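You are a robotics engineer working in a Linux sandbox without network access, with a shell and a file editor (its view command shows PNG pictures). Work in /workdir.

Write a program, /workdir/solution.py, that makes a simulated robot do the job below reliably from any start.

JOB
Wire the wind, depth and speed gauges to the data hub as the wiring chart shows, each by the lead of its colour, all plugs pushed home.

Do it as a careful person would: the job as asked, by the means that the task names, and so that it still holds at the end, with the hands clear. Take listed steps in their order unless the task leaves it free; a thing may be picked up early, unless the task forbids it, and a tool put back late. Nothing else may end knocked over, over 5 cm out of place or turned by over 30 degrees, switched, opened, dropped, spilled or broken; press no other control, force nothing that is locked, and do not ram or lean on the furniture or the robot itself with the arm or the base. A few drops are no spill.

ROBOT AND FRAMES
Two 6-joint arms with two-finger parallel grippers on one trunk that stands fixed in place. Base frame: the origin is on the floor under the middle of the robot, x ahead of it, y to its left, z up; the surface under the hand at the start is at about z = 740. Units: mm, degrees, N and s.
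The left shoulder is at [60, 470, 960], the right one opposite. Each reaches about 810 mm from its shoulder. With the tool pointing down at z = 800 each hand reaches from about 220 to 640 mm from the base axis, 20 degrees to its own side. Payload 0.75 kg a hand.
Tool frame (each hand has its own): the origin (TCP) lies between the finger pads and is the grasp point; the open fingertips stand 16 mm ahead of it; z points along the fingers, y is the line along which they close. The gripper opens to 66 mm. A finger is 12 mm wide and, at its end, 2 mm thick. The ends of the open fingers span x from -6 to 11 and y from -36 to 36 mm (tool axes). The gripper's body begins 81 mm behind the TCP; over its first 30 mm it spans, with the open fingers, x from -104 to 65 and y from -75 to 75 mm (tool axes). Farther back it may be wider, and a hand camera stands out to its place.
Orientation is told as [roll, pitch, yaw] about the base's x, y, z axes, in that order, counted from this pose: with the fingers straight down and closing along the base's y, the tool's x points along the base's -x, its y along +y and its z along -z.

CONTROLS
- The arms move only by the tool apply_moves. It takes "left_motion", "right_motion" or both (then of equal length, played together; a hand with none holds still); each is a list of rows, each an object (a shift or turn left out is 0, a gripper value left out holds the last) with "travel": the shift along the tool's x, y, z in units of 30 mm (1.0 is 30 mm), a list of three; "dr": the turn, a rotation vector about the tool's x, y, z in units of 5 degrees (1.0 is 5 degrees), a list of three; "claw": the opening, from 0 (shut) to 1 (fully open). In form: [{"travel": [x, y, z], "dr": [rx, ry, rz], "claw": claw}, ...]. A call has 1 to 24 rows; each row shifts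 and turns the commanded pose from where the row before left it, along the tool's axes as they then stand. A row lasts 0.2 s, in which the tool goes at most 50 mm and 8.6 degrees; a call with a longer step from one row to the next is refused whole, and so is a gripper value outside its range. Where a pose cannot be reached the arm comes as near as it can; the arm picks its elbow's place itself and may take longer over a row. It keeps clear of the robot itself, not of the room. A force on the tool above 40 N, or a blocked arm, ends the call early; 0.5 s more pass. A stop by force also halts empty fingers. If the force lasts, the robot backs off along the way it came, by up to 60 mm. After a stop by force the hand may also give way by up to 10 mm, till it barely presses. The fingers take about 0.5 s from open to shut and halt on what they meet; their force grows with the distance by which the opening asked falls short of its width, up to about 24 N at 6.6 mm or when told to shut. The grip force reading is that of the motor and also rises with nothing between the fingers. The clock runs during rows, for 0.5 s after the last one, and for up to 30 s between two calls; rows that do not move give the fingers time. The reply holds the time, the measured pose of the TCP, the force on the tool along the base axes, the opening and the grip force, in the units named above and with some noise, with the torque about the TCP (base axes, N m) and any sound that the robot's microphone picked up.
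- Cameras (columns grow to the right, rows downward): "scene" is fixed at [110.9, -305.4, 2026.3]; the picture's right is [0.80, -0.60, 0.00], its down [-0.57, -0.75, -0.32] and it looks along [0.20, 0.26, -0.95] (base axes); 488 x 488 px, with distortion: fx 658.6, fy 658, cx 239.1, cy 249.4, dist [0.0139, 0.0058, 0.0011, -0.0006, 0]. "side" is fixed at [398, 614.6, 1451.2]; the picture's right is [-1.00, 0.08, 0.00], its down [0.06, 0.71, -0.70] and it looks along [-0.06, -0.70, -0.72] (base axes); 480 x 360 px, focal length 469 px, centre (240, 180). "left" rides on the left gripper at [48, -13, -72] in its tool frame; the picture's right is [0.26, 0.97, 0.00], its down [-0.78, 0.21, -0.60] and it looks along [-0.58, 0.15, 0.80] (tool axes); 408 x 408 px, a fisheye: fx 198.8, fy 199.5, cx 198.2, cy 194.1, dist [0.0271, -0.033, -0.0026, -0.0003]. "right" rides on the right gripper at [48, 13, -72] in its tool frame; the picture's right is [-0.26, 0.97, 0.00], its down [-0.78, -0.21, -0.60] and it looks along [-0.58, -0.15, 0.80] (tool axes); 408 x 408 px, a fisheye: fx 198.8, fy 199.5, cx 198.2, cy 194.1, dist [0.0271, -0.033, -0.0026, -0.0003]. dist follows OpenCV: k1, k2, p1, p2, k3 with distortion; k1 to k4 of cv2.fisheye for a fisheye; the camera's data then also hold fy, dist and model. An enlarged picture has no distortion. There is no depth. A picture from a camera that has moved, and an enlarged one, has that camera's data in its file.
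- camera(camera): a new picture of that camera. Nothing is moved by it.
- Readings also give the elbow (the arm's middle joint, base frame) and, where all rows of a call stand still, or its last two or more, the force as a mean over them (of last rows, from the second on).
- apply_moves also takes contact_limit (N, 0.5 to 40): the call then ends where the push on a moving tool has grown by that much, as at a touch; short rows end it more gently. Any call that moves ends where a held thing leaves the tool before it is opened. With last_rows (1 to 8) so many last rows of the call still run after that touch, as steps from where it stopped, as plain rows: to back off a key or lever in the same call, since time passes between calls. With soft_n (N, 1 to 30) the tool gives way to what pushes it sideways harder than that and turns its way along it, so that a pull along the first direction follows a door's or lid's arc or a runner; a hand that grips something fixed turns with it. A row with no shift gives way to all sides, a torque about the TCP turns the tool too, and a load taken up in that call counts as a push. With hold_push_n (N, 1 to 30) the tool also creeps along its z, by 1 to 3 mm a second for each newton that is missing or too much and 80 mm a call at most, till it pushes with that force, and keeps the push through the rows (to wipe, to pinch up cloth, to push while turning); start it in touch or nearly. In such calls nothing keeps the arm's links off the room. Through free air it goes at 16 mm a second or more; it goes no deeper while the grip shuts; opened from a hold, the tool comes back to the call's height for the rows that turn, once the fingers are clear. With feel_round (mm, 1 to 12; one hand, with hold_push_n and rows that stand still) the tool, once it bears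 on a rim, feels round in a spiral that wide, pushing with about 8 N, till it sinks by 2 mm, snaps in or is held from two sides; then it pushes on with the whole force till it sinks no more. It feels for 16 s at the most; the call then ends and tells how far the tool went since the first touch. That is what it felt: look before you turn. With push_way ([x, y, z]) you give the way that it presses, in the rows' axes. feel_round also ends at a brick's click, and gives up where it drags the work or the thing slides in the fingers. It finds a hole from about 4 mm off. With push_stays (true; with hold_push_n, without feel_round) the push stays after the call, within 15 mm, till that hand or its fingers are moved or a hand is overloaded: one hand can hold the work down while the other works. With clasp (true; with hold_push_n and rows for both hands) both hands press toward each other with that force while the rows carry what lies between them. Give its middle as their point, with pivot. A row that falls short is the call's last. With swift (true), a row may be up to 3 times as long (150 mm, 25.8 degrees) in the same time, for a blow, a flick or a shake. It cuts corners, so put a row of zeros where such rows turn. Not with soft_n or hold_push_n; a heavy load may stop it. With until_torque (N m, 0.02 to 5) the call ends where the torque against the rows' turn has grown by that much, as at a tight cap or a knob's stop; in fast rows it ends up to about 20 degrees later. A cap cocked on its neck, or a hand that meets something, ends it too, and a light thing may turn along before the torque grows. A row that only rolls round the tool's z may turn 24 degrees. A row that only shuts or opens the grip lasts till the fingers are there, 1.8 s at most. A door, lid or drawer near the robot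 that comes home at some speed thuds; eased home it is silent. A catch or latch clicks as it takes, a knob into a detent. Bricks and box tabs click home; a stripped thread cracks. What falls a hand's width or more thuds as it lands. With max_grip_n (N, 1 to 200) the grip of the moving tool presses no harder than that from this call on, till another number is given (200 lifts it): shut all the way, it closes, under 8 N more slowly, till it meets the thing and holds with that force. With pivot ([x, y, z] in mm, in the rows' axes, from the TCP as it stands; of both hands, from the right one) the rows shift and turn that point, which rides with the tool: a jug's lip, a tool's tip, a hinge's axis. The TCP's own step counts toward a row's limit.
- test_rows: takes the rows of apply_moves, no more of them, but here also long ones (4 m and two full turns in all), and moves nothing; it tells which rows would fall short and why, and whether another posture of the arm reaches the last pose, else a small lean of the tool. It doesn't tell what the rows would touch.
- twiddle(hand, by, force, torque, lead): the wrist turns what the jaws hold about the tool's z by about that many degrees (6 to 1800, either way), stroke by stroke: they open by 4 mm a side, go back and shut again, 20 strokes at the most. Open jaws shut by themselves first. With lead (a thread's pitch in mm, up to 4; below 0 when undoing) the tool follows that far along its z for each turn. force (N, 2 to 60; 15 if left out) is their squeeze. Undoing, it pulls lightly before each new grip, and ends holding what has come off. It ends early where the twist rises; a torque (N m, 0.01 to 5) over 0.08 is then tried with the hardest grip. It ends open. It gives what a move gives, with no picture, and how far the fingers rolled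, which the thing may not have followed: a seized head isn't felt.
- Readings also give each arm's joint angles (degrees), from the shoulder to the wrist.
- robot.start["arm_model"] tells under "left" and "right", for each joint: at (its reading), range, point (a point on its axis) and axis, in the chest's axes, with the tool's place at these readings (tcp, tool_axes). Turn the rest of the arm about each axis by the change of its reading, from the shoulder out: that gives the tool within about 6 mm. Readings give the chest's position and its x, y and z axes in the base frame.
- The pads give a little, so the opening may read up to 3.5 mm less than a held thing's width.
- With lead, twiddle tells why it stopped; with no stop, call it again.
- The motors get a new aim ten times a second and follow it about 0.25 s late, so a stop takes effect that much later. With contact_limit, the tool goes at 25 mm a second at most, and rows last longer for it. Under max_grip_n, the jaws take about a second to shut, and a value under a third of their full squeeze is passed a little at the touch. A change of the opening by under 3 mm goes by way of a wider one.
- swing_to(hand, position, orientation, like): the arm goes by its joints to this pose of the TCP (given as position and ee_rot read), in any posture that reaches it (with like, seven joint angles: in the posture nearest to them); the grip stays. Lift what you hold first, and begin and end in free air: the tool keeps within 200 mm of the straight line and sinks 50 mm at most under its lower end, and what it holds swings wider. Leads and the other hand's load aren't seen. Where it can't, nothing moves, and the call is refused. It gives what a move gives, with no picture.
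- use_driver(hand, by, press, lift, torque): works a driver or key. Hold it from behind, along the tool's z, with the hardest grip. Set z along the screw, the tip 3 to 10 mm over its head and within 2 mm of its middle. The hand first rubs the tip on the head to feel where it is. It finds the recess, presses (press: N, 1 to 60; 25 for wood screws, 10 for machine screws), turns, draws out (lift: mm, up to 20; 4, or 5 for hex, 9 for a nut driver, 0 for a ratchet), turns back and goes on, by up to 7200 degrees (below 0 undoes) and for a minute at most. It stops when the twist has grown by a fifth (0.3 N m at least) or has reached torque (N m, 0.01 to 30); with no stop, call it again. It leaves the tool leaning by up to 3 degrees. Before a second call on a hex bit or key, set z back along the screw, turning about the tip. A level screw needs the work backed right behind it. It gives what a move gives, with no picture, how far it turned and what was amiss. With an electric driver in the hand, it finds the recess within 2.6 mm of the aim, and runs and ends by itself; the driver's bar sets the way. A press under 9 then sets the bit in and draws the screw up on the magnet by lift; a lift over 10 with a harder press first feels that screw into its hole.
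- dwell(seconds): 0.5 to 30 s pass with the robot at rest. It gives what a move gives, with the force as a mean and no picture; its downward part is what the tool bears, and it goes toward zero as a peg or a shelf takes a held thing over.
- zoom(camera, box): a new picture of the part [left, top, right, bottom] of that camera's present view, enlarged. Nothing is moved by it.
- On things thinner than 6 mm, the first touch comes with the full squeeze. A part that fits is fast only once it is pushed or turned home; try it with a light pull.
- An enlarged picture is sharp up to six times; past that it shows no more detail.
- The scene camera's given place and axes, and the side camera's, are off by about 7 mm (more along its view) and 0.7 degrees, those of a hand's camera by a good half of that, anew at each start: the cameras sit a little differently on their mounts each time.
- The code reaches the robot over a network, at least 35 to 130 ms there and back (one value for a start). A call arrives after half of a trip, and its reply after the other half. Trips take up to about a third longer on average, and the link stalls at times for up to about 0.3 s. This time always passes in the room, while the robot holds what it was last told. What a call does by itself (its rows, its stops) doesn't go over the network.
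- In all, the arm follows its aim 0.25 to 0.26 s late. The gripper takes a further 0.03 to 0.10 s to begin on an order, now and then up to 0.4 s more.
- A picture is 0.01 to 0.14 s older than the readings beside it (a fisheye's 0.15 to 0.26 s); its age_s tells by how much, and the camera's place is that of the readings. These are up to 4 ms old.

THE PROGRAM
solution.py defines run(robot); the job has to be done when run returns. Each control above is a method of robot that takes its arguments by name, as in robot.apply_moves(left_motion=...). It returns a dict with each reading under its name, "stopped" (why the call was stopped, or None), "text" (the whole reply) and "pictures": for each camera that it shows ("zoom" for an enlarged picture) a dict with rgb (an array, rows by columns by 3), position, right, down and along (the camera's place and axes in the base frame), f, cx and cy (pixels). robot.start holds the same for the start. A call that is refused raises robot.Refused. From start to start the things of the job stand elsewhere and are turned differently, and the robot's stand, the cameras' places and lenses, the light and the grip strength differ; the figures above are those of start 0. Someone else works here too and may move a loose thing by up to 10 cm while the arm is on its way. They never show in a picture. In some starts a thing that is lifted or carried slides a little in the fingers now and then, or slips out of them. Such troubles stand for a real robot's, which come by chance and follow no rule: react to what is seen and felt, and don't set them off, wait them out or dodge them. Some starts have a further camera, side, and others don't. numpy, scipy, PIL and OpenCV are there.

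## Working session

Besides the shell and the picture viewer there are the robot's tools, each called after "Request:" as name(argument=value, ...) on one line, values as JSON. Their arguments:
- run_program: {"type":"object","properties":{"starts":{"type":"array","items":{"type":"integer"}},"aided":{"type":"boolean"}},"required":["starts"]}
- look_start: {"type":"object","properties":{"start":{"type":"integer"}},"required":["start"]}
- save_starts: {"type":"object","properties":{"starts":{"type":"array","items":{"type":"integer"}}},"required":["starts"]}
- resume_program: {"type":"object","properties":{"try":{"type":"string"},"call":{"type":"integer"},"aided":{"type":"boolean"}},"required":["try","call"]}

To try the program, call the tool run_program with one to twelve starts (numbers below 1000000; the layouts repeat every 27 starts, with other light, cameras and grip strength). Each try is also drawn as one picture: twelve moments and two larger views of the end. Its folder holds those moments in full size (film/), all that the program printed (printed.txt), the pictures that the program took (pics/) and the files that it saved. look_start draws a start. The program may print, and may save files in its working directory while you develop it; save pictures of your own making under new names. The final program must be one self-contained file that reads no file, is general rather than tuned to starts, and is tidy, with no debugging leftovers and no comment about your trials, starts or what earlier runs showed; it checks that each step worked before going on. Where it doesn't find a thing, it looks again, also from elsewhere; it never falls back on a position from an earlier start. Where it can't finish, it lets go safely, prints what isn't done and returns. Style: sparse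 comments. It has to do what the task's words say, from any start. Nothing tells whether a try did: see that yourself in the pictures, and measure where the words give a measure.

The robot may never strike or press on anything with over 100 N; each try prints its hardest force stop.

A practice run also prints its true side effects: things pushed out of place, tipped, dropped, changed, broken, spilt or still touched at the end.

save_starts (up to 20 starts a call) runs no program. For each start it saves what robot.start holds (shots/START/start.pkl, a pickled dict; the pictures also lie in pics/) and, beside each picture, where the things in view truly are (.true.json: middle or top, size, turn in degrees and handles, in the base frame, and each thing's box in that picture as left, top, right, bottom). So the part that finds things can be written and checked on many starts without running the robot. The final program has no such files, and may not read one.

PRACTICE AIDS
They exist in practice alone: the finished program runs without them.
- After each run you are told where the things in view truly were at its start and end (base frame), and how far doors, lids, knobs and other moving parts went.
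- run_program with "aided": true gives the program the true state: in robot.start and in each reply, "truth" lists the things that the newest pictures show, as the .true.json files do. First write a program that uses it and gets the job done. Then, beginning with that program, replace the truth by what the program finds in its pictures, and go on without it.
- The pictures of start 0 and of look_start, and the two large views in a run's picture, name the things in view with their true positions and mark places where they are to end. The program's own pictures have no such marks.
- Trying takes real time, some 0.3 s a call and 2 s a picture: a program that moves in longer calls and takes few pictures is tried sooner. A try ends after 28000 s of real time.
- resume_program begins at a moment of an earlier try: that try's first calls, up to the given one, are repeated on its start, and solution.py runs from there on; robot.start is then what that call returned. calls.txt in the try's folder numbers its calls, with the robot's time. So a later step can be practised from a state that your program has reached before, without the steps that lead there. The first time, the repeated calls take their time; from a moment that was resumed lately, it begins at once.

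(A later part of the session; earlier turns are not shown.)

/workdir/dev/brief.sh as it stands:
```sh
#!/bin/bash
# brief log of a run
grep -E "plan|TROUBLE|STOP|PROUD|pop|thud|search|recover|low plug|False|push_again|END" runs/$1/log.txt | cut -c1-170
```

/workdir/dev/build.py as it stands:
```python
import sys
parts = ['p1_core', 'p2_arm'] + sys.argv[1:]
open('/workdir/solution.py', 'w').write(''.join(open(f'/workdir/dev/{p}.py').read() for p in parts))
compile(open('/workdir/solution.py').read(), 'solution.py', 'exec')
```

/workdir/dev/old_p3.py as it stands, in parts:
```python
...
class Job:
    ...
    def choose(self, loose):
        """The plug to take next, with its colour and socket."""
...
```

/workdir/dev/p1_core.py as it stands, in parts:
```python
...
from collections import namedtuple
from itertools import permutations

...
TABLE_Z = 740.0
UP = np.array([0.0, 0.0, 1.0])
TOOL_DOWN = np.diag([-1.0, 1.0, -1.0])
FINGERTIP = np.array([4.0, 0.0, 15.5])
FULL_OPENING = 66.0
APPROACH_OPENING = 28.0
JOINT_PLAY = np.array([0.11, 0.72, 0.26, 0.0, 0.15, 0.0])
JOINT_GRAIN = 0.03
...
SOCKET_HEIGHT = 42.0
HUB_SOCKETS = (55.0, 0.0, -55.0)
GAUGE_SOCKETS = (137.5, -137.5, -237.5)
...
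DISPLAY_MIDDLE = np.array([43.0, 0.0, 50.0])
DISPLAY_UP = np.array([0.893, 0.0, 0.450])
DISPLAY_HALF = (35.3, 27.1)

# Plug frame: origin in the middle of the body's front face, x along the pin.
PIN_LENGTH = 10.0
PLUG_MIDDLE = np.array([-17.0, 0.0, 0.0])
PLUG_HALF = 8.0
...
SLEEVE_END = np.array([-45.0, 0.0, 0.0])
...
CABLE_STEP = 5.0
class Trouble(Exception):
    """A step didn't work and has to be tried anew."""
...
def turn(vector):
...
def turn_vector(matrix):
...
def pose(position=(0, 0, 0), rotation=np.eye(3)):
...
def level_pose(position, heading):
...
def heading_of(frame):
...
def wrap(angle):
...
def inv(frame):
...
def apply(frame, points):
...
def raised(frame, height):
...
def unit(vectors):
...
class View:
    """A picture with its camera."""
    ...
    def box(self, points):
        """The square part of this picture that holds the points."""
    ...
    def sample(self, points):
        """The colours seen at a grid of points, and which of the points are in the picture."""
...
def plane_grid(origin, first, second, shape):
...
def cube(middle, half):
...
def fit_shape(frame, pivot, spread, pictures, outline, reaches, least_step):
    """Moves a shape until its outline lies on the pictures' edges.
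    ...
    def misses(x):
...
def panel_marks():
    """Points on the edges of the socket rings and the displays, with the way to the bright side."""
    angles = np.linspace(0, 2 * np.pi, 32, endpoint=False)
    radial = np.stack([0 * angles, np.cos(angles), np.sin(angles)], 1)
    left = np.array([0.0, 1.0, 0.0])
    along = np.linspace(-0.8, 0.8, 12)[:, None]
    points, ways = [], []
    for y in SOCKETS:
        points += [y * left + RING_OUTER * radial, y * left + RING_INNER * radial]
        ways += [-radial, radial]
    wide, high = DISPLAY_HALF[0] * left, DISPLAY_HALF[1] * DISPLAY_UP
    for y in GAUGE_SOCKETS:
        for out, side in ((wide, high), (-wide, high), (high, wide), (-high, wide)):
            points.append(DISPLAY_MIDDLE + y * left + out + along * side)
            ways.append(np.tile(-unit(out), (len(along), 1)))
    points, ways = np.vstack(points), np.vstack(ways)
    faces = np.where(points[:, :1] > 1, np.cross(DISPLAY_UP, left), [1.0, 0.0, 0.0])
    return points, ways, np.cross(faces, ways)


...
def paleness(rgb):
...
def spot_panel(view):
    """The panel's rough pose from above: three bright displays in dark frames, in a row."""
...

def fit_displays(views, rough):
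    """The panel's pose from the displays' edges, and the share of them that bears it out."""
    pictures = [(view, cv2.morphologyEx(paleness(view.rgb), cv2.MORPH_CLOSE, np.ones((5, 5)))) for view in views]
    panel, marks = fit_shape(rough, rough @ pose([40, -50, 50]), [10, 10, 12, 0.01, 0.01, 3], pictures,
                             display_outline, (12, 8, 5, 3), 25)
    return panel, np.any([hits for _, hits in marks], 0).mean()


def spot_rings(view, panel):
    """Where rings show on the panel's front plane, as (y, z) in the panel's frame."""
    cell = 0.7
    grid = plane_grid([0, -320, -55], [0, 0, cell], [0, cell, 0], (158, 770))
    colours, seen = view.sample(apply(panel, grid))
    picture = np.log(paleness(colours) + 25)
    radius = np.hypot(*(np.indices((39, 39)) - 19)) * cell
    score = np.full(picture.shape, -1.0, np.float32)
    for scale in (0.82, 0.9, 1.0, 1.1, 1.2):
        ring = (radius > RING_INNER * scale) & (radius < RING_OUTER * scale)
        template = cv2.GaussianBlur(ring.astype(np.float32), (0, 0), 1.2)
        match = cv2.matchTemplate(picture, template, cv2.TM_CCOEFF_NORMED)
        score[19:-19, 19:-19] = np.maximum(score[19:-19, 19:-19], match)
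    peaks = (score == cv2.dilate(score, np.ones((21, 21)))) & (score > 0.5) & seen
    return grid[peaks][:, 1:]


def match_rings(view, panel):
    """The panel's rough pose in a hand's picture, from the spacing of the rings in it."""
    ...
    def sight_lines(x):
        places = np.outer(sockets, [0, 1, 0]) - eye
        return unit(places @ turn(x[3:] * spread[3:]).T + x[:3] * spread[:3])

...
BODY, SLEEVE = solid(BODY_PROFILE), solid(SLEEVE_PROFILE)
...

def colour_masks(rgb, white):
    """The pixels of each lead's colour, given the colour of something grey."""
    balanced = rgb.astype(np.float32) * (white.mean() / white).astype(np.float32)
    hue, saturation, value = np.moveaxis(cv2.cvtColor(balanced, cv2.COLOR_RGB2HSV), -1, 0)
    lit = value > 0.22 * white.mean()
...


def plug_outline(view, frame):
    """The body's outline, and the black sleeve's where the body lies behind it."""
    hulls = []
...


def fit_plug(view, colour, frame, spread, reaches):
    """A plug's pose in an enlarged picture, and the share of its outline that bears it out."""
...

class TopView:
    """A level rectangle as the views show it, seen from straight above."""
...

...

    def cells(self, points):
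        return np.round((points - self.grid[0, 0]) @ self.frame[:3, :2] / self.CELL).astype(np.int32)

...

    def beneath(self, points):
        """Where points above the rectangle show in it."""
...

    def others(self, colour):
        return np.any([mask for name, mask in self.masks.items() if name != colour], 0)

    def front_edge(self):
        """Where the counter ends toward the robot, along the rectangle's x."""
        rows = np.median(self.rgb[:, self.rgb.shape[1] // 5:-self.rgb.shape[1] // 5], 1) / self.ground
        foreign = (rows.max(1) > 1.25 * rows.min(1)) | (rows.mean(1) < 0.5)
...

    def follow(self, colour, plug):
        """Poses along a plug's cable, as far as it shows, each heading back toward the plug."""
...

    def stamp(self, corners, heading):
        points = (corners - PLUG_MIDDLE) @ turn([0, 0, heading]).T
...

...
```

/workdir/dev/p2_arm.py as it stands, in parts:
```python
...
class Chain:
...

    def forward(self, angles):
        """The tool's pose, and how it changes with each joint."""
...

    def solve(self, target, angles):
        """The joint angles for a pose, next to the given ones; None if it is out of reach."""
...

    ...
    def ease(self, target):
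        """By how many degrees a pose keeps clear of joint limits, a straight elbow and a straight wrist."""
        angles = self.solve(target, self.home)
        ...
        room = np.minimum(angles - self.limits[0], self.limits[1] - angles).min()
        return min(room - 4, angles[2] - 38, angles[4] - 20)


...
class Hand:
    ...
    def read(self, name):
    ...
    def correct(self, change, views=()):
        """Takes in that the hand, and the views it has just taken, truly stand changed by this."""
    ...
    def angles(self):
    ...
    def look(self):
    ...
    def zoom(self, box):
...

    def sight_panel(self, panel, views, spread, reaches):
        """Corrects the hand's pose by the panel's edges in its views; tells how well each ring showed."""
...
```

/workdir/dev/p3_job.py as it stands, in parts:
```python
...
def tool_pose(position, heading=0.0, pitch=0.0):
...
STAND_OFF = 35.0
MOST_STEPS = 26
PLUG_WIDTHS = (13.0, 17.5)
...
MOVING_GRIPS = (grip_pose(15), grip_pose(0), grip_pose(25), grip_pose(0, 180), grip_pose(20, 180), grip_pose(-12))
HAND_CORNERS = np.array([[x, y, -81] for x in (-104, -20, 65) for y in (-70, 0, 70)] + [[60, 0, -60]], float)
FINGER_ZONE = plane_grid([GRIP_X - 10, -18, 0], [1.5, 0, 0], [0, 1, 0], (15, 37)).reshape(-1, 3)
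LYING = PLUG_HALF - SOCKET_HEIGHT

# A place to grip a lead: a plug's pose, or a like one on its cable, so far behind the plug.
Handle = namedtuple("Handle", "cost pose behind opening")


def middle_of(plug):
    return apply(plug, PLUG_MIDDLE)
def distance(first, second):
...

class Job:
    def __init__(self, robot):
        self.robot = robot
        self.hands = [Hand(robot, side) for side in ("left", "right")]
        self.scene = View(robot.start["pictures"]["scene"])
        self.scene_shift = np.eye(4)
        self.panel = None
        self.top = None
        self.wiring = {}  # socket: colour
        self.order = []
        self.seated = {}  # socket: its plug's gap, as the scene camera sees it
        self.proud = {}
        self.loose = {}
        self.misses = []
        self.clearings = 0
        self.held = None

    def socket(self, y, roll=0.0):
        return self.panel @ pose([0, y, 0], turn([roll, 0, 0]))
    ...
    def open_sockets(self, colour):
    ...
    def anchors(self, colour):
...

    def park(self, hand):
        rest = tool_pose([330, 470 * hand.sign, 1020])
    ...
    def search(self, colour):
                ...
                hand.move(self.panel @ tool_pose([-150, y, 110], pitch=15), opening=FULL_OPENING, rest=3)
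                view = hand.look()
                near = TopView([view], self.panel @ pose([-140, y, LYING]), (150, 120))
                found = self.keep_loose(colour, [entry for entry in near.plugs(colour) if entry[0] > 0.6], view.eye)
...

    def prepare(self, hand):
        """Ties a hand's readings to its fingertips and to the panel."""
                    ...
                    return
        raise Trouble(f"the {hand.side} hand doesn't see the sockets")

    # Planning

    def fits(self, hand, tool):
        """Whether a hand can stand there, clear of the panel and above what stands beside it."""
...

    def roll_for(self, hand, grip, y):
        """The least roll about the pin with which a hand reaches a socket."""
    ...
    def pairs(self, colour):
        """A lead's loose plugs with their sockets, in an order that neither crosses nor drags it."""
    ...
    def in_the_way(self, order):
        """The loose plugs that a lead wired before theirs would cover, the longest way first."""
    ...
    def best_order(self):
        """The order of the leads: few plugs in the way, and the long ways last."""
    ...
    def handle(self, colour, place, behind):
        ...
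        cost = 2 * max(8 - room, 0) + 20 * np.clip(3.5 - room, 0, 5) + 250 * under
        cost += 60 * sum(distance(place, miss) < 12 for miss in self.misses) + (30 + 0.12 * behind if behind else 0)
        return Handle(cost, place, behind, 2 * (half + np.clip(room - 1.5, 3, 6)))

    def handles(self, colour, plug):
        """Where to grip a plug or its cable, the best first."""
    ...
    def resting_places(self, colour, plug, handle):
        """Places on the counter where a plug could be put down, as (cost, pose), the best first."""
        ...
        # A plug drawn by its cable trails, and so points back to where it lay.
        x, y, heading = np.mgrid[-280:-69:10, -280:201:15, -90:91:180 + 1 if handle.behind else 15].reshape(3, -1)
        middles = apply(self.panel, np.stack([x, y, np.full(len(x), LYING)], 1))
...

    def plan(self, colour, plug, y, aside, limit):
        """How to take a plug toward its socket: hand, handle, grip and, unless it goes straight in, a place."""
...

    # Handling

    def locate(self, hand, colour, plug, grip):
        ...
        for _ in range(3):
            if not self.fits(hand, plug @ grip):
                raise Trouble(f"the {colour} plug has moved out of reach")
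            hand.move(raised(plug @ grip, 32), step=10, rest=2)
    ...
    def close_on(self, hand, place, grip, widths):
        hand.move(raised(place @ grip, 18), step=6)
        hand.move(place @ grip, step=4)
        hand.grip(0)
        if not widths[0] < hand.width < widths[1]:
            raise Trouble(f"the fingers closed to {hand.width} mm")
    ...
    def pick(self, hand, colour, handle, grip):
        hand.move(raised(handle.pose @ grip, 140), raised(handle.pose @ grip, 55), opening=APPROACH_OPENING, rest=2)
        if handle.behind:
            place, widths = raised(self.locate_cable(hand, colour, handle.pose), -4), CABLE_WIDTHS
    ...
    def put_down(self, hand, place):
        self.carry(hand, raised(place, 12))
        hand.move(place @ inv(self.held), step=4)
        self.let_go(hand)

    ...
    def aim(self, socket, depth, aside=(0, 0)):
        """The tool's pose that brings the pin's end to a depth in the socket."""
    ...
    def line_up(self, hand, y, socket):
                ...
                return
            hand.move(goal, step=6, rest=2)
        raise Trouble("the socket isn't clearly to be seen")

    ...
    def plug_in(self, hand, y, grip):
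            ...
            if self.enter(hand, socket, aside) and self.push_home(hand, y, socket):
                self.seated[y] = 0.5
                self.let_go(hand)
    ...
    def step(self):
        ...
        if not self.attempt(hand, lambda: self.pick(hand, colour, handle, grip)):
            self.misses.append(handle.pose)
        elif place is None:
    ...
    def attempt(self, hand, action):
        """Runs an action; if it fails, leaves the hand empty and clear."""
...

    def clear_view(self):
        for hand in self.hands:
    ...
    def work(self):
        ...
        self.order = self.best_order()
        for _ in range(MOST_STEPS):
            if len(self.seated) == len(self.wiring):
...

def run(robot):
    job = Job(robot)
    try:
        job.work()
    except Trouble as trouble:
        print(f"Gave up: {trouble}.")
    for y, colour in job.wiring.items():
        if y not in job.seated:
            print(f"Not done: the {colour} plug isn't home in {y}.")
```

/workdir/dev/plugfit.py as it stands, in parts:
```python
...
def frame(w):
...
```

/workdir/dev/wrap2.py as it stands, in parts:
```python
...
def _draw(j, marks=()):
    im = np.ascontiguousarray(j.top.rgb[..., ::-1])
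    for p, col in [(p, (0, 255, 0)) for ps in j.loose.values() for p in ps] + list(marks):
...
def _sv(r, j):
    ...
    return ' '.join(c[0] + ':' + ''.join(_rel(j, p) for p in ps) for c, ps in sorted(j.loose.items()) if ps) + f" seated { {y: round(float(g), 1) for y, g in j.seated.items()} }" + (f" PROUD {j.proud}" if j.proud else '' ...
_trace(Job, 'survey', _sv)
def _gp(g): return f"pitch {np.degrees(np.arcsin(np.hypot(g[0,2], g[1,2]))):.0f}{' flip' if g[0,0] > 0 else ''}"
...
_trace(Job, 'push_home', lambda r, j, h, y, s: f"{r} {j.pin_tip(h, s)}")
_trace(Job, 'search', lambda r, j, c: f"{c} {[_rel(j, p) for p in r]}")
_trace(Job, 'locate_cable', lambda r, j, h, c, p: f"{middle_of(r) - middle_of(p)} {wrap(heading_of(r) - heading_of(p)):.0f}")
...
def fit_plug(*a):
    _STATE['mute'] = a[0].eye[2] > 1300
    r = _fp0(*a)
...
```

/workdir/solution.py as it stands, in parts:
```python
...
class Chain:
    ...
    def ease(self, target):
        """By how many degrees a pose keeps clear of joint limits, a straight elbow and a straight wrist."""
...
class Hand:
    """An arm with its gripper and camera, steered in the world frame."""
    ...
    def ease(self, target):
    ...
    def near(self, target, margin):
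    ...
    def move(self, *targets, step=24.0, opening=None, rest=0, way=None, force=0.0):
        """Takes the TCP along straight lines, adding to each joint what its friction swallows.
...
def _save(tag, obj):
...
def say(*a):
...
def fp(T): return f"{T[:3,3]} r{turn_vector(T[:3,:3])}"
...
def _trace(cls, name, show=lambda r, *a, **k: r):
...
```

View /workdir/tmp/a.png

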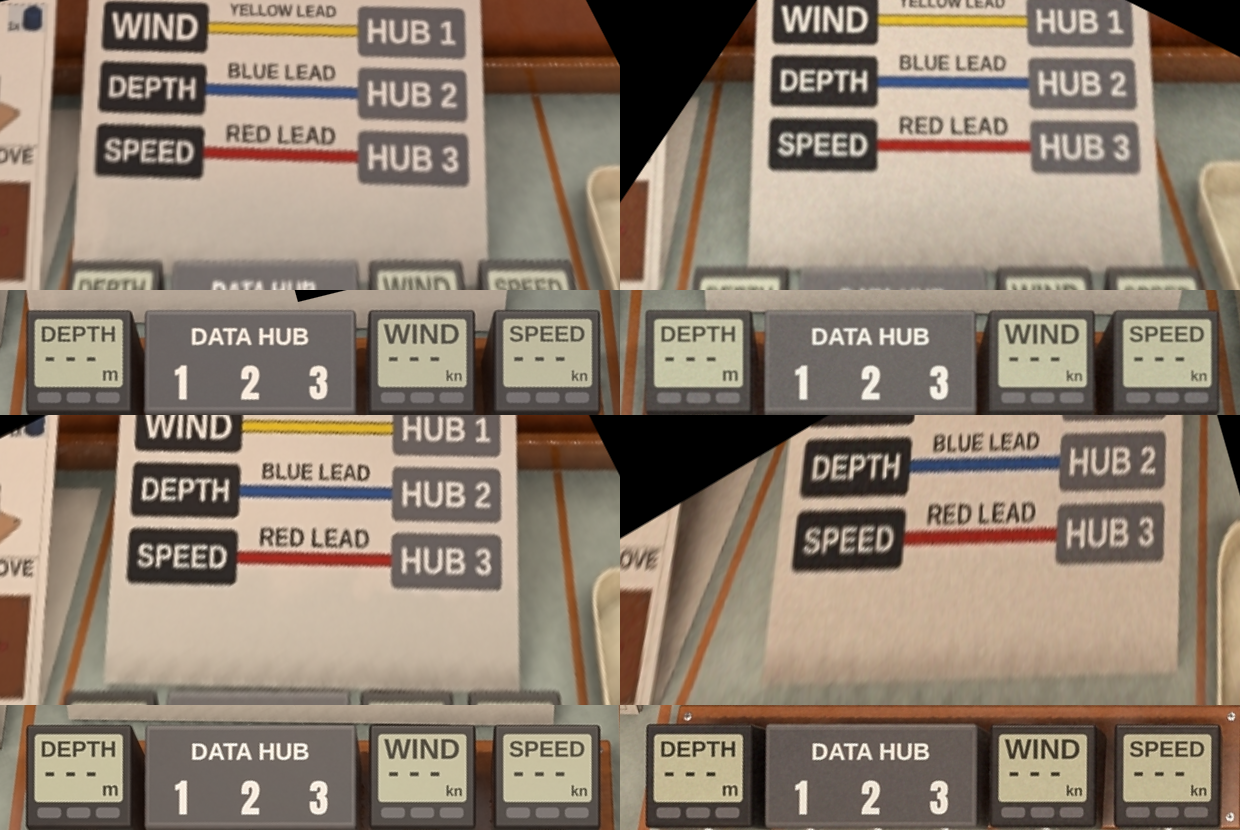

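```bash
cd /workdir; mkdir -p dev/v15 && cp dev/p?_*.py dev/wrap*.py dev/v15/; grep -h "survey" runs/015_start{0,2,11,6}/log.txt | grep -o "seated.*" | awk 'NR%3==0' | head -16
python3 - <<'E'
import re
p='dev/p1_core.py'; s=open(p).read()

s=s.replace('''DISPLAY_HALF = (35.3, 27.1)
''','''DISPLAY_HALF = (35.3, 27.1)
CHART_FOOT = np.array([107.0, 0.0, -SOCKET_HEIGHT])
CHART_UP = np.array([0.5, 0.0, 0.866])
COLOURS = ("red", "yellow", "blue")
''')
s=s.replace('''UP = np.array([0.0, 0.0, 1.0])
TOOL''','''LEFT = np.array([0.0, 1.0, 0.0])
UP = np.array([0.0, 0.0, 1.0])
TOOL''')
s=s.replace('''    left = np.array([0.0, 1.0, 0.0])
''','').replace('y * left','y * LEFT').replace('DISPLAY_HALF[0] * left','DISPLAY_HALF[0] * LEFT').replace('np.cross(DISPLAY_UP, left)','np.cross(DISPLAY_UP, LEFT)').replace('np.outer(sockets, [0, 1, 0])','np.outer(sockets, LEFT)')

old=s[s.index('def fit_displays'):s.index('def spot_rings')]
new='''def fit_displays(views, rough, pivot, spread):
    """The panel's pose from the displays' edges, and the share of them that bears it out."""
    pictures = [(view, cv2.morphologyEx(paleness(view.rgb), cv2.MORPH_CLOSE, np.ones((5, 5)))) for view in views]
    panel, marks = fit_shape(rough, pivot, spread, pictures, display_outline, (12, 8, 5, 3), 25)
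    return panel, np.any([hits for _, hits in marks], 0).mean()


'''
s=s.replace(old,new)

old=s[s.index('class TopView'):s.index('    def cells(')]
new='''def white_of(colours):
    """The colour of the pale ground among the colours."""
    paler = colours.min(1) >= np.percentile(colours.min(1), 55)
    return np.median(colours[paler], 0) + 1


class TopView:
    """A level rectangle of the counter as the views show it, seen from straight above."""
    CELL = 1.25
    COUNTER_CAST = np.array([1.0, 0.98, 1.06])

    def __init__(self, views, frame, half):
        self.frame = frame
        shape = tuple(int(2 * h / self.CELL) for h in half)
        self.grid = apply(frame, plane_grid([-half[0], -half[1], 0], [self.CELL, 0, 0], [0, self.CELL, 0], shape))
        self.eyes = np.array([view.eye for view in views])
        pictures, seen = map(np.array, zip(*(view.sample(self.grid) for view in views)))
        if not seen.any(axis=(1, 2)).all():
            raise Trouble("the counter isn't in the picture")
        self.source = np.argmax([unit(self.grid - view.eye) @ view.frame[:3, 2] for view in views] + seen, 0)
        self.whites = [white_of(picture[part]) * self.COUNTER_CAST for picture, part in zip(pictures, seen)]
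        self.rgb = np.choose(self.source[..., None], [picture / white for picture, white in zip(pictures, self.whites)])
        self.masks = colour_masks(self.rgb)
        self.dark = np.float32(np.clip(2.2 - 4.0 * self.rgb.max(2), 0, 1) * seen.any(0))

'''
s=s.replace(old,new)

old=s[s.index('def colour_masks'):s.index('def plug_outline')]
new='''def colour_masks(balanced):
    """The pixels of each lead's colour, in a picture whose pale ground is 1 in all channels."""
    hue, saturation, value = np.moveaxis(cv2.cvtColor(np.float32(balanced), cv2.COLOR_RGB2HSV), -1, 0)
    lit = value > 0.22
    return {"red": lit & (saturation > 0.42) & (np.abs(wrap(hue - 355)) < 17),
            "yellow": lit & (saturation > 0.33) & (np.abs(hue - 46) < 15),
            "blue": lit & (saturation > 0.30) & (np.abs(hue - 222) < 22)}


'''
s=s.replace(old,new)

old=s[s.index('    def beneath('):s.index('    def others(')]
new='''    def beneath(self, point):
        """Where a point above the rectangle shows in it."""
        eye = self.eyes[self.at(self.source, point)]
        return eye + (point - eye) * (self.frame[2, 3] - eye[2]) / (point[2] - eye[2])

'''
s=s.replace(old,new)
s=s.replace('''-self.rgb.shape[1] // 5], 1) / self.ground''','''-self.rgb.shape[1] // 5], 1) * self.COUNTER_CAST''')

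old=s[s.index('    def stamp('):]
new='''    def stamp(self, corners, heading, eye):
        """The outline of a part of a plug, as an eye sees it in its share of the rectangle."""
        share = self.grid[::8, ::8][self.source[::8, ::8] == eye]
        sight = (share.mean(0) - self.eyes[eye]) @ self.frame[:3, :3]
        points = (corners - PLUG_MIDDLE) @ turn([0, 0, heading]).T
        flat = (points[:, :2] - points[:, 2:] * sight[:2] / sight[2])[:, ::-1] / self.CELL + 32
        picture = np.zeros((65, 65), np.uint8)
        cv2.fillConvexPoly(picture, cv2.convexHull((flat * 16).astype(np.int32)), 1, shift=4)
        return np.float32(picture)

    def likeness(self, mask, heading, eye):
        """How much each place looks like a plug with this heading: body, black sleeve and cable."""
        sleeve, body, cable = (self.stamp(corners, heading, eye) for corners in
                               (SLEEVE * [1, 0.7, 0.7], BODY, cube([-51, 0, -1], [3, 1, 1])))
        rim = cv2.dilate(body, np.ones((9, 9))) - cv2.dilate(body, np.ones((3, 3)))
        body = np.float32(body > sleeve)
        shape = cv2.filter2D(mask, -1, body / body.sum() - rim / rim.sum(), borderType=cv2.BORDER_REPLICATE)
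        tail = cv2.filter2D(self.dark * (1 - mask), -1, sleeve / sleeve.sum())
        lead = cv2.filter2D(cv2.dilate(mask, np.ones((5, 5))), -1, cable / cable.sum())
        return shape * (0.6 + 0.25 * tail + 0.15 * lead) * (self.source == eye)

    def plugs(self, colour):
        """Plugs of a colour as (score, pose), the best first."""
        mask = np.float32(self.masks[colour])
        headings = np.arange(0, 360, 7.5)
        scores = [sum(self.likeness(mask, heading, eye) for eye in np.unique(self.source[::8, ::8]))
                  for heading in headings]
        best, way = np.max(scores, 0), np.argmax(scores, 0)
        found = []
        while best.max() > 0.35 and len(found) < 8:
            at = np.unravel_index(best.argmax(), best.shape)
            plug = level_pose(self.grid[at], heading_of(self.frame) + headings[way[at]]) @ pose(-PLUG_MIDDLE)
            found.append((float(best[at]), plug))
            offset = np.abs(apply(inv(plug), self.grid) - PLUG_MIDDLE)
            best[(offset[..., 0] < 30) & (offset[..., 1] < 13)] = 0
        return found


# ---------------------------------------------------------------- the chart

def patch(view, middle, right, up, half):
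    """The brightness of a rectangle, upright, at two pixels a millimetre."""
    corner = middle - half[0] * right + half[1] * up
    colours, _ = view.sample(plane_grid(corner, -up / 2, right / 2, (int(4 * half[1]), int(4 * half[0]))))
    return cv2.GaussianBlur(cv2.cvtColor(colours, cv2.COLOR_RGB2GRAY), (0, 0), 1.0)


def lettering(picture, signs=slice(None)):
    """The pale signs that stand free in a picture, brought to one size and contrast."""
    _, ink = cv2.threshold(picture, 0, 1, cv2.THRESH_OTSU)
    stats = cv2.connectedComponentsWithStats(ink, connectivity=4)[2][1:]
    low, high = stats[:, :2], stats[:, :2] + stats[:, 2:4]
    free = np.flatnonzero((low > 0).all(1) & (high < ink.shape[::-1]).all(1) & (stats[:, 4] > 50))
    if not len(free):
        raise Trouble("a label can't be read")
    chosen = free[low[free, 0].argsort()][signs]
    (left, top), (right, bottom) = low[chosen].min(0), high[chosen].max(0)
    word = cv2.resize(np.float32(picture[top:bottom, left:right]), (60, 20), interpolation=cv2.INTER_AREA)
    return unit((word - word.mean()).ravel())


def panel_lettering(view, panel):
    """What is written over each socket: a gauge's name or the hub's number."""
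    right, up = -panel[:3, 1], panel[:3, :3] @ DISPLAY_UP
    words = {}
    for y in GAUGE_SOCKETS:
        title = patch(view, apply(panel, DISPLAY_MIDDLE + y * LEFT) + 16 * up, right, up, (33, 9))
        words[y] = lettering(np.pad(255 - title, 1, constant_values=255 - title.max()))
    for y in HUB_SOCKETS:
        words[y] = lettering(patch(view, apply(panel, DISPLAY_MIDDLE + y * LEFT) - 23 * up, right, up, (20, 19)))
    return words


def chart_lettering(view, panel):
    """For each colour, what is written at the left and at the right end of its line on the chart."""
    grid = apply(panel, plane_grid(CHART_FOOT + 330 * CHART_UP + 300 * LEFT, -CHART_UP, -LEFT, (290, 700)))
    colours, _ = view.sample(grid)
    words = {}
    for colour, mask in colour_masks(colours / white_of(colours[60:230, 250:450].reshape(-1, 3))).items():
        bar = cv2.blur(np.float32(mask), (101, 7))
        bar -= np.maximum(np.roll(bar, 17, 0), np.roll(bar, -17, 0))
        parts = cv2.connectedComponents(np.uint8(mask))[1]
        line = grid[mask & (parts == parts.flat[(bar * mask).argmax()])]
        if bar.max() < 0.5 or not 100 < np.ptp(line[:, 1]) < 200:
            raise Trouble(f"the {colour} line on the chart isn't to be seen")
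        middle = line.mean(0)
        right = np.linalg.svd(line - middle, full_matrices=False)[2][0]
        right *= -np.sign(right[1])
        up = np.cross(right, np.cross(panel[:3, :3] @ CHART_UP, right))
        ends = np.percentile((line - middle) @ right, [0.5, 99.5]) + [-55, 55]
        name, number = (patch(view, middle + end * right, right, up, (62, 29)) for end in ends)
        words[colour] = lettering(name), lettering(number, slice(-1, None))
    return words


def read_wiring(view, panel):
    """Which colour each socket takes, by likening the chart's labels to the panel's."""
    on_panel, on_chart = panel_lettering(view, panel), chart_lettering(view, panel)
    wiring = {}
    for end, sockets in enumerate((GAUGE_SOCKETS, HUB_SOCKETS)):
        readings = sorted((sum(on_panel[y] @ on_chart[colour][end] for y, colour in zip(sockets, order)), order)
                          for order in permutations(COLOURS))
        (second, _), (best, order) = readings[-2:]
        if best < 1.3 or best - second < 0.15:
            raise Trouble("the chart's labels aren't clear")
        wiring.update(zip(sockets, order))
    return wiring
'''
s=s.replace(old,new)
open(p,'w').write(s)

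p='dev/p2_arm.py'; s=open(p).read()
old=s[s.index('    def forward('):s.index('    def solve(')]
new='''    def links(self, angles):
        """The joints' axes and points, and the tool's pose."""
        link, axes, points = np.eye(4), [], []
        for rotation, axis, point in zip(turn(self.axes * (angles - self.home)[:, None]), self.axes, self.points):
            axes.append(link[:3, :3] @ axis)
            points.append(apply(link, point))
            link = link @ pose(point - rotation @ point, rotation)
        return axes, points, link @ self.tool

    def forward(self, angles):
        """The tool's pose, and how it changes with each joint."""
        axes, points, tool = self.links(angles)
        return tool, np.hstack([np.radians(np.cross(axes, tool[:3, 3] - points)), axes]).T

'''
s=s.replace(old,new)
s=s.replace('''        """By how many degrees a pose keeps clear of joint limits, a straight elbow and a straight wrist."""''','''        """By how many degrees a pose keeps clear of joint limits, straight joints and the trunk."""''')
s=s.replace('''        return min(room - 4, angles[2] - 38, angles[4] - 20)''','''        elbow = np.linalg.norm(self.links(angles)[1][2][:2])
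        return min(room - 4, angles[2] - 38, angles[4] - 20, (elbow - TRUNK_CLEARANCE) / 3)''')
s=s.replace('''    def sight_panel(self''','''    def look_down(self, panel, region):
        """An enlarged picture of a region of the panel's frame from high up, set right by the displays."""
        whole = self.look()
        rough, eye = spot_panel(whole), pose(whole.eye)
        if rough is None or np.linalg.norm((rough - panel)[:3, 3]) > 90:
            raise Trouble(f"the {self.side} hand doesn't see the gauges")
        sights = unit(np.array([apply(frame, DISPLAY_MIDDLE) for frame in (panel, rough)]) - whole.eye)
        rough = eye @ pose(rotation=turn(np.degrees(np.cross(*sights)))) @ inv(eye) @ panel
        view = self.zoom(whole.box(apply(rough, region)))
        seen, share = fit_displays([whole, view], rough, eye, [6, 6, 6, 2, 2, 2])
        if share < 0.55:
            raise Trouble(f"the {self.side} hand doesn't see the gauges clearly")
        view.frame = panel @ inv(seen) @ view.frame
        return view

    def find_sockets(self, panel, view):
        """Corrects the hand's pose, however far off, by the rings in its view; tells whether it could."""
        seen = match_rings(view, panel)
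        if seen is None:
            return False
        self.correct(panel @ inv(seen), [view])
        shares = self.sight_panel(panel, [view], [8, 8, 8, 3, 3, 3], (3, 2, 1, 1))
        return sum(share > 0.6 for share in shares.values()) >= 3

    def sight_panel(self''')
open(p,'w').write(s)
s=open('dev/p1_core.py').read()
s=s.replace('''JOINT_PLAY =''','''TRUNK_CLEARANCE = 240.0
JOINT_PLAY =''')
open('dev/p1_core.py','w').write(s)
E
```

```text
seated {-237.5: 0.5}
seated {55.0: 0.4, -55.0: 0.2, -237.5: 0.5}
seated {55.0: 0.4, -137.5: 0.5, 0.0: 0.4, -55.0: 0.2, -237.5: 0.5}
seated {}
seated {-237.5: -0.4}
seated {-55.0: 0.0, -237.5: -0.4}
seated {55.0: -0.2, -137.5: -0.2, 0.0: -0.1, -55.0: 0.0, -237.5: -0.4}
seated {}
seated {55.0: 0.5, -137.5: 0.3}
seated {55.0: 0.5, -137.5: 0.3, 0.0: 0.5, 137.5: 0.2, -55.0: 0.5}
seated {}
seated {}
seated {-137.5: -0.2, -55.0: -0.0, -237.5: -0.0}
seated {55.0: 0.1, -137.5: -0.2, -55.0: -0.1, -237.5: -0.0}
seated {55.0: 0.1, -137.5: -0.2, -55.0: -0.1, -237.5: -0.0}
seated {55.0: 0.1, -137.5: -0.2, -55.0: -0.1, -237.5: -0.0}
```

```bash
cd /workdir; python3 - <<'E'
p='dev/p3_job.py'; s=open(p).read()
def rep(a,b,new):
    global s
    s=s[:s.index(a)]+new+s[s.index(b):]
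def sub(a,b):
    global s
    assert s.count(a)==1,(s.count(a),a)
    s=s.replace(a,b)

sub('MOST_STEPS = 26','MOST_STEPS = 30')
sub('''LYING = PLUG_HALF - SOCKET_HEIGHT
''','''LYING = PLUG_HALF - SOCKET_HEIGHT
COUNTER_HALVES = [cube([-110, y, 0], [200, 175, 40]) for y in (135, -175)]
LABELS = cube([120, -50, 110], [110, 260, 100])
''')
rep('class Job:','    def socket(','''class Job:
    def __init__(self, robot):
        self.robot = robot
        self.hands = [Hand(robot, side) for side in ("left", "right")]
        self.camera = None  # the fixed camera that shows the panel
        self.camera_shift = np.eye(4)
        self.panel = None
        self.top = None
        self.wiring = {}  # socket: colour
        self.order = []
        self.seated = {}  # socket: the gap that its plug shows when home
        self.proud = {}  # socket: the gap of a plug that isn't home
        self.loose = {}  # colour: the poses of the plugs on the counter
        self.misses = []  # hands and places where a grip failed
        self.clearings = 0
        self.held = None  # the pose of the held plug in the tool's frame

''')
rep('    def park(','    def prepare(','''    def park(self, hand, aside=470, height=1020):
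        rest = tool_pose([330, aside * hand.sign, height], pitch=(height - 1020) / 5)
        if np.linalg.norm(hand.pose[:3, 3] - rest[:3, 3]) > 40:
            hand.move(raised(hand.pose, max(TABLE_Z + 160 - hand.pose[2, 3], 0)), rest)

    # Looking

    def fixed_view(self, points):
        """An enlarged picture of the points from the fixed camera."""
        box = View(self.robot.start["pictures"][self.camera], self.camera_shift).box(points)
        return View(self.robot.zoom(camera=self.camera, box=box)["pictures"]["zoom"], self.camera_shift)

    def find_panel(self):
        """The panel's pose; its known height sets the fixed camera's right."""
        for rest in ((470, 1020), (200, 1140), (330, 1140)):
            self.clear_view(*rest)
            for self.camera in [name for name in ("scene", "side") if name in self.robot.start["pictures"]]:
                rough = spot_panel(self.fixed_view(cube([540, 0, TABLE_Z + 80], [150, 450, 40])))
                if rough is None:
                    continue
                views = [self.fixed_view(apply(rough, half)) for half in COUNTER_HALVES]
                panel, share = fit_displays(views, rough, rough @ pose([40, -50, 50]), [10, 10, 12, 0.01, 0.01, 3])
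                if share > 0.55:
                    self.camera_shift = pose((TABLE_Z + SOCKET_HEIGHT - panel[2, 3]) * UP)
                    return self.camera_shift @ panel
        raise Trouble("the gauges aren't to be seen")

    def hand_view(self, hand, station, region):
        """An enlarged picture of a region from a hand held high."""
        try:
            hand.move(self.panel @ station, opening=FULL_OPENING, rest=3)
            return hand.look_down(self.panel, region)
        finally:
            self.clear_view()

    def read_chart(self):
        for back, height, pitch in ((230, 310, 55), (190, 270, 60), (270, 330, 50)):
            for hand in self.hands:
                station = tool_pose([-back, 80 * hand.sign - 50, height], pitch=pitch)
                with suppress(Trouble):
                    return read_wiring(self.hand_view(hand, station, LABELS), self.panel)
        return read_wiring(self.fixed_view(apply(self.panel, LABELS)), self.panel)

    def overviews(self):
        """Ways to get pictures of the counter's two halves, the handiest first."""
        eye = View(self.robot.start["pictures"][self.camera]).eye
        if unit(eye - apply(self.panel, [-120, -50, LYING]))[2] > 0.89:
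            yield lambda: [self.fixed_view(apply(self.panel, half)) for half in COUNTER_HALVES]
        for back, aside, height in ((300, 170, 360), (250, 200, 330)):
            yield lambda: [self.hand_view(hand, tool_pose([-back, aside * hand.sign - 30, height], pitch=29), half)
                           for hand, half in zip(self.hands, COUNTER_HALVES)]

    def gap(self, views, y):
        """How far the plug in a socket stands out from home; None if there is none."""
        half, colour = int(y < -20), self.wiring[y]
        plug, share = fit_plug(views[half], colour, self.socket(y), [4, 2, 0.1, 0.1, 2, 2], (5, 3, 3))
        gap, aside, _ = PLUG_MIDDLE - apply(inv(self.socket(y)), middle_of(plug))
        body, _ = views[half].sample(apply(plug, plane_grid([-28, -4, 0], [2, 0, 0], [0, 2, 0], (12, 5))))
        filled = colour_masks(body / self.top.whites[half])[colour].mean()
        return gap if filled + share > (0.7 if y in self.seated else 1.3) and gap < 8 and abs(aside) < 4 else None

    def loose_plugs(self, colour):
        """The plugs of a colour that lie on the counter, as many as it has open sockets."""
        sights = [(eye, unit(middle_of(anchor) - eye)) for anchor in self.anchors(colour) for eye in self.top.eyes]
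        plugs = [plug for score, plug in self.top.plugs(colour) if score > 0.45
                 and all(np.linalg.norm(np.cross(middle_of(plug) - eye, sight)) > 12 for eye, sight in sights)]
        return plugs[:len(self.open_sockets(colour))]

    def take_stock(self, views):
        """Finds which plugs are home, which stand proud and where the others lie; tells whether all showed."""
        self.top = TopView(views, self.panel @ pose([-160, -20, LYING]), (175, 345))
        gaps = {y: gap for y in self.wiring if (gap := self.gap(views, y)) is not None}
        self.proud = {y: gap for y, gap in gaps.items() if gap > self.seated.get(y, -np.inf) + 2.2}
        self.seated = {y: self.seated[y] for y in gaps if y not in self.proud}
        self.loose = {colour: self.loose_plugs(colour) if self.open_sockets(colour) else [] for colour in COLOURS}
        return len(gaps) + sum(map(len, self.loose.values())) == len(self.wiring)

    def survey(self):
        """Takes stock, and again from elsewhere while a plug is missing."""
        self.top = None
        for overview in self.overviews():
            with suppress(Trouble):
                if self.take_stock(overview()):
                    return
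        if self.top is None:
            raise Trouble("the counter isn't to be seen")

    def hidden_plug(self, colour):
        """A plug that doesn't show is taken to be where its cable ends, and is drawn out by that."""
        for known in self.anchors(colour):
            path = self.top.follow(colour, known)
            if len(path) * CABLE_STEP > 120:
                plug = path[-1] @ level_pose([0, 0, 0], 180) @ pose(-SLEEVE_END)
                self.misses += [(hand, plug) for hand in self.hands] * 4
                return [plug]
        return []

''')
rep('''            view = hand.look()
            seen = match_rings''','''        raise Trouble(f"the {hand.side} hand doesn't see the sockets")

    # Planning''','''            if hand.find_sockets(self.panel, hand.look()):
                return
''')
rep('    def fits(','    def roll_for(','''    def fits(self, hand, tool, margin=0.0):
        """Whether a hand can stand and hover there, clear of the panel and above what stands beside it."""
        x, y, z = apply(inv(self.panel) @ tool, HAND_CORNERS).T
        needed = np.where(x > -15, np.clip(42 + 0.5 * x, 35, 80), np.where((y < -320) | (y > 235), 24, -30))
        return (bool(np.all(z > needed)) and hand.near(raised(tool, 55), margin - 10)
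                and hand.ease(tool) > margin)

''')
sub('''        cost += 60 * sum(distance(place, miss) < 12 for miss in self.misses) + (30 + 0.12 * behind if behind else 0)
''','''        cost += 30 + 0.12 * behind if behind else 0
''')
sub('np.mgrid[-280:-69:10, -280:201:15, -90:91:180 + 1 if handle.behind else 15]','np.mgrid[-280:-69:10, -265:201:15, -90:91:181 if handle.behind else 15]')
rep('    def plan(','    # Handling','''    def relay(self, colour, plug, handle, givers, takers, urgent, limit):
        """The best hand, grip and place for putting a plug down, if it can be where a taker reaches it."""
        best = (100 + limit, None)
        for cost, place in self.resting_places(colour, plug, handle) if givers else []:
            if cost >= best[0]:
                break
            if not any(self.fits(hand, place @ grip, 6) for hand, grip in takers):
                cost += 150 if urgent else 25
            goal = place @ pose([-handle.behind, 0, 0])
            for hand, grip in givers if cost < best[0] else []:
                if hand.near(raised(goal @ grip, 65), 0) and self.fits(hand, goal @ grip, 1):
                    best = (cost, Plan(hand, handle, grip, goal))
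                    break
        return best[1]

    def plan(self, colour, plug, y, aside, limit):
        """How to take a plug toward its socket with a grip that costs no more than the limit."""
        takers = self.takers(y)
        for handle in self.handles(colour, plug):
            failed = [hand for hand, place in self.misses if distance(place, handle.pose) < 40]
            hands = [hand for hand in self.hands if handle.cost + 45 * failed.count(hand) <= limit]
            direct = not aside and not handle.behind
            for hand, grip in takers if direct else []:
                if hand in hands and self.fits(hand, plug @ grip):
                    return Plan(hand, handle, grip, None)
            givers = [(hand, grip) for grip in MOVING_GRIPS for hand in hands if self.fits(hand, handle.pose @ grip)]
            if plan := self.relay(colour, plug, handle, givers, takers, direct, limit):
                return plan
        return None

    def tasks(self):
        """What could be done next, the best first: plug, socket, whether it only goes aside, dearest grip."""
        for task in self.in_the_way(self.order) if self.clearings < 4 else []:
            yield *task, True, 70
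        for colour in filter(self.open_sockets, self.order):
            self.loose[colour] = self.loose[colour] or self.hidden_plug(colour)
            for limit in (70, 140, 250, 400):
                for plug, y in self.pairs(colour):
                    yield colour, plug, y, False, limit

''')
sub('''Handle = namedtuple("Handle", "cost pose behind opening")
''','''Handle = namedtuple("Handle", "cost pose behind opening")
# How to move a plug; without a place to put it down, it goes into its socket.
Plan = namedtuple("Plan", "hand handle grip place")
''')
sub('if not self.fits(hand, plug @ grip):\n                raise','if not self.fits(hand, plug @ grip, -4):\n                raise')
sub('''        hand.move(place @ grip, step=4)
        hand.grip(0)
''','''        hand.move(place @ grip, step=4, way=-UP)
        hand.move(hand.pose)
        hand.grip(0)
''')
sub('''        hand.move(raised(handle.pose @ grip, 140), raised(handle.pose @ grip, 55), opening=APPROACH_OPENING, rest=2)
''','''        above = pose([0, 15 * hand.sign, 140]) @ handle.pose @ grip
        hand.move(above, raised(handle.pose @ grip, 55), opening=APPROACH_OPENING, rest=2)
''')
sub('''        hand.move(place @ inv(self.held), step=4)
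''','''        hand.move(raised(place, 1.5) @ inv(self.held), step=4, way=-UP)
''')
sub('''            hand.move(goal, step=6, rest=2)
''','''            if ring <= 0.3:
                hand.find_sockets(self.panel, hand.look())
            hand.move(self.aim(socket, -STAND_OFF), step=6, rest=2)
''')
sub('self.seated[y] = 0.5','self.seated[y] = 0.0')
sub('self.misses.append(handle.pose)','self.misses.append((hand, handle.pose))')
rep('    def clear_view(','        for _ in range(MOST_STEPS)','''    def clear_view(self, *rest):
        for hand in self.hands:
            if not any(self.attempt(hand, lambda: self.park(hand, *rest)) for _ in range(3)):
                raise Trouble(f"the {hand.side} arm doesn't get out of the way")

    def work(self):
        self.panel = self.find_panel()
        for hand in self.hands:
            self.clear_view()
            if not any(self.attempt(hand, lambda: self.prepare(hand)) for _ in range(2)):
                raise Trouble(f"the {hand.side} hand doesn't see the sockets")
        self.clear_view()
        self.wiring = self.read_chart()
        self.survey()
        self.order = self.best_order()
''')
s=s[:s.index('def run(robot):')]+'''def run(robot):
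    job = Job(robot)
    try:
        job.work()
    except Trouble as trouble:
        print(f"Gave up: {trouble}.")
        with suppress(Trouble):
            job.clear_view()
    if not job.wiring:
        print("Not done: no lead is plugged in.")
    for y, colour in job.wiring.items():
        if y not in job.seated:
            print(f"Not done: the {colour} lead isn't home in {'the hub' if y in HUB_SOCKETS else 'its gauge'}.")
'''
open(p,'w').write(s)
s=open('dev/p1_core.py').read()
s=s.replace('from itertools','from contextlib import suppress\nfrom itertools')
open('dev/p1_core.py','w').write(s)

p='dev/wrap2.py'; s=open(p).read()
sub("im = np.ascontiguousarray(j.top.rgb[..., ::-1])","im = np.ascontiguousarray(np.uint8(np.clip(j.top.rgb[..., ::-1] * 180, 0, 255)))")
sub("""+ f" seated { {y: round(float(g), 1) for y, g in j.seated.items()} }\"""","""+ f" seated { {y: round(float(_STATE['gaps'][y]), 1) for y in j.seated} } eyes {j.top.eyes[:, 2]} all {r}\"""")
sub("_trace(Job, 'survey', _sv)","""_trace(Job, 'take_stock', lambda r, j, v: _sv(r, j))
_g0 = Job.gap
def _g(j, v, y):
    r = _g0(j, v, y); _STATE.setdefault('gaps', {})[y] = r; return r
Job.gap = _g
_trace(Job, 'read_chart', lambda r, j: f"{r} " + ('OK' if r == _W else 'WRONG CHART'))
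_W = {55.0: "yellow", -137.5: "yellow", 0.0: "blue", 137.5: "blue", -55.0: "red", -237.5: "red"}
_trace(Hand, 'look_down', lambda r, h, *a: f"{h.side} eye {r.eye} was {(h.pose @ pose(h.mount_shift) @ h.mount)[:3, 3]}")
_trace(Hand, 'find_sockets', lambda r, h, *a: f"{h.side} {r} shift {h.shift} tilt {turn_vector(h.tilt)}")
_rw0 = read_wiring
def read_wiring(view, panel):
    _save('chart', (view.__dict__, panel))
    try: return _rw0(view, panel)
    except Trouble as e:
        say('read_wiring TROUBLE', e); raise
_fd0 = fit_displays
def fit_displays(*a):
    r = _fd0(*a); say('   displays', round(r[1], 2), fp(r[0])); return r""")
sub("_trace(Job, 'search',","_trace(Job, 'hidden_plug',")
sub("_STATE['mute'] = a[0].eye[2] > 1300","_STATE['mute'] = a[0].eye[2] > 1050")
open(p,'w').write(s)
open('dev/short.py','w').write('''

def _short(j):
    j.panel = j.find_panel()
    for hand in j.hands:
        j.clear_view(); j.attempt(hand, lambda: j.prepare(hand))
    j.clear_view(); j.wiring = _W
    for back, height, pitch in ((230, 310, 55), (190, 270, 60)):
        for hand in j.hands:
            try: say(read_wiring(j.hand_view(hand, tool_pose([-back, 80 * hand.sign - 50, height], pitch=pitch), LABELS), j.panel) == _W)
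            except Trouble as e: say('chart', e)
    for o in j.overviews():
        try:
            v = o(); _save('over', ([w.__dict__ for w in v], j.panel)); j.take_stock(v)
        except Trouble as e: say('over', e)
Job.work = _short
''')
E
sed -i 's/|search|/|hidden_plug|WRONG|/' dev/brief.sh; python3 dev/build.py p3_job wrap wrap2 short; python3 -m pyflakes solution.py 2>&1 | head; grep -n "goal = self.aim(socket, -STAND_OFF)" -B3 -A8 dev/p3_job.py
```

```text
python3.13: No module named pyflakes
454-        """Holds the plug straight before its socket, with the whole ring in sight."""
455-        for _ in range(4):
456-            ring = self.sight(hand, y, (6, 4, 2, 1, 1))
457:            goal = self.aim(socket, -STAND_OFF)
458-            if ring > 0.3 and np.linalg.norm(turn_vector((inv(hand.pose) @ goal)[:3, :3])) < 5:
459-                return
460-            if ring <= 0.3:
461-                hand.find_sockets(self.panel, hand.look())
462-            hand.move(self.aim(socket, -STAND_OFF), step=6, rest=2)
463-        raise Trouble("the socket isn't clearly to be seen")
464-
465-    def enter(self, hand, socket, aside):
```

```bash
cd /workdir; python3 - <<'E'
def sub(a,b):
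    global s
    assert s.count(a)==1,(s.count(a),a)
    s=s.replace(a,b)
p='dev/p2_arm.py'; s=open(p).read()
sub('''    def sight_panel(self''','''    def find_ring(self, panel, y):
        """Corrects the hand's place by a ring that shows near to where a socket should."""
        offsets = spot_rings(self.look(), panel) - [y, 0]
        for offset in offsets[np.linalg.norm(offsets, axis=1) < 22][:1]:
            self.correct(pose(-panel[:3, 1:3] @ offset))

    def sight_panel(self''')
open(p,'w').write(s)
p='dev/p3_job.py'; s=open(p).read()
sub('''            goal = self.aim(socket, -STAND_OFF)
            if ring > 0.3 and np.linalg.norm(turn_vector((inv(hand.pose) @ goal)[:3, :3])) < 5:
                return
            if ring <= 0.3:
                hand.find_sockets(self.panel, hand.look())
''','''            if ring < 0.3:
                hand.find_ring(self.panel, y)
            elif np.linalg.norm(turn_vector((inv(hand.pose) @ self.aim(socket, 0))[:3, :3])) < 5:
                return
''')
open(p,'w').write(s)
E
python3 dev/build.py p3_job wrap wrap2 short; python3 -c "import solution"
```

```text
(no output)
```

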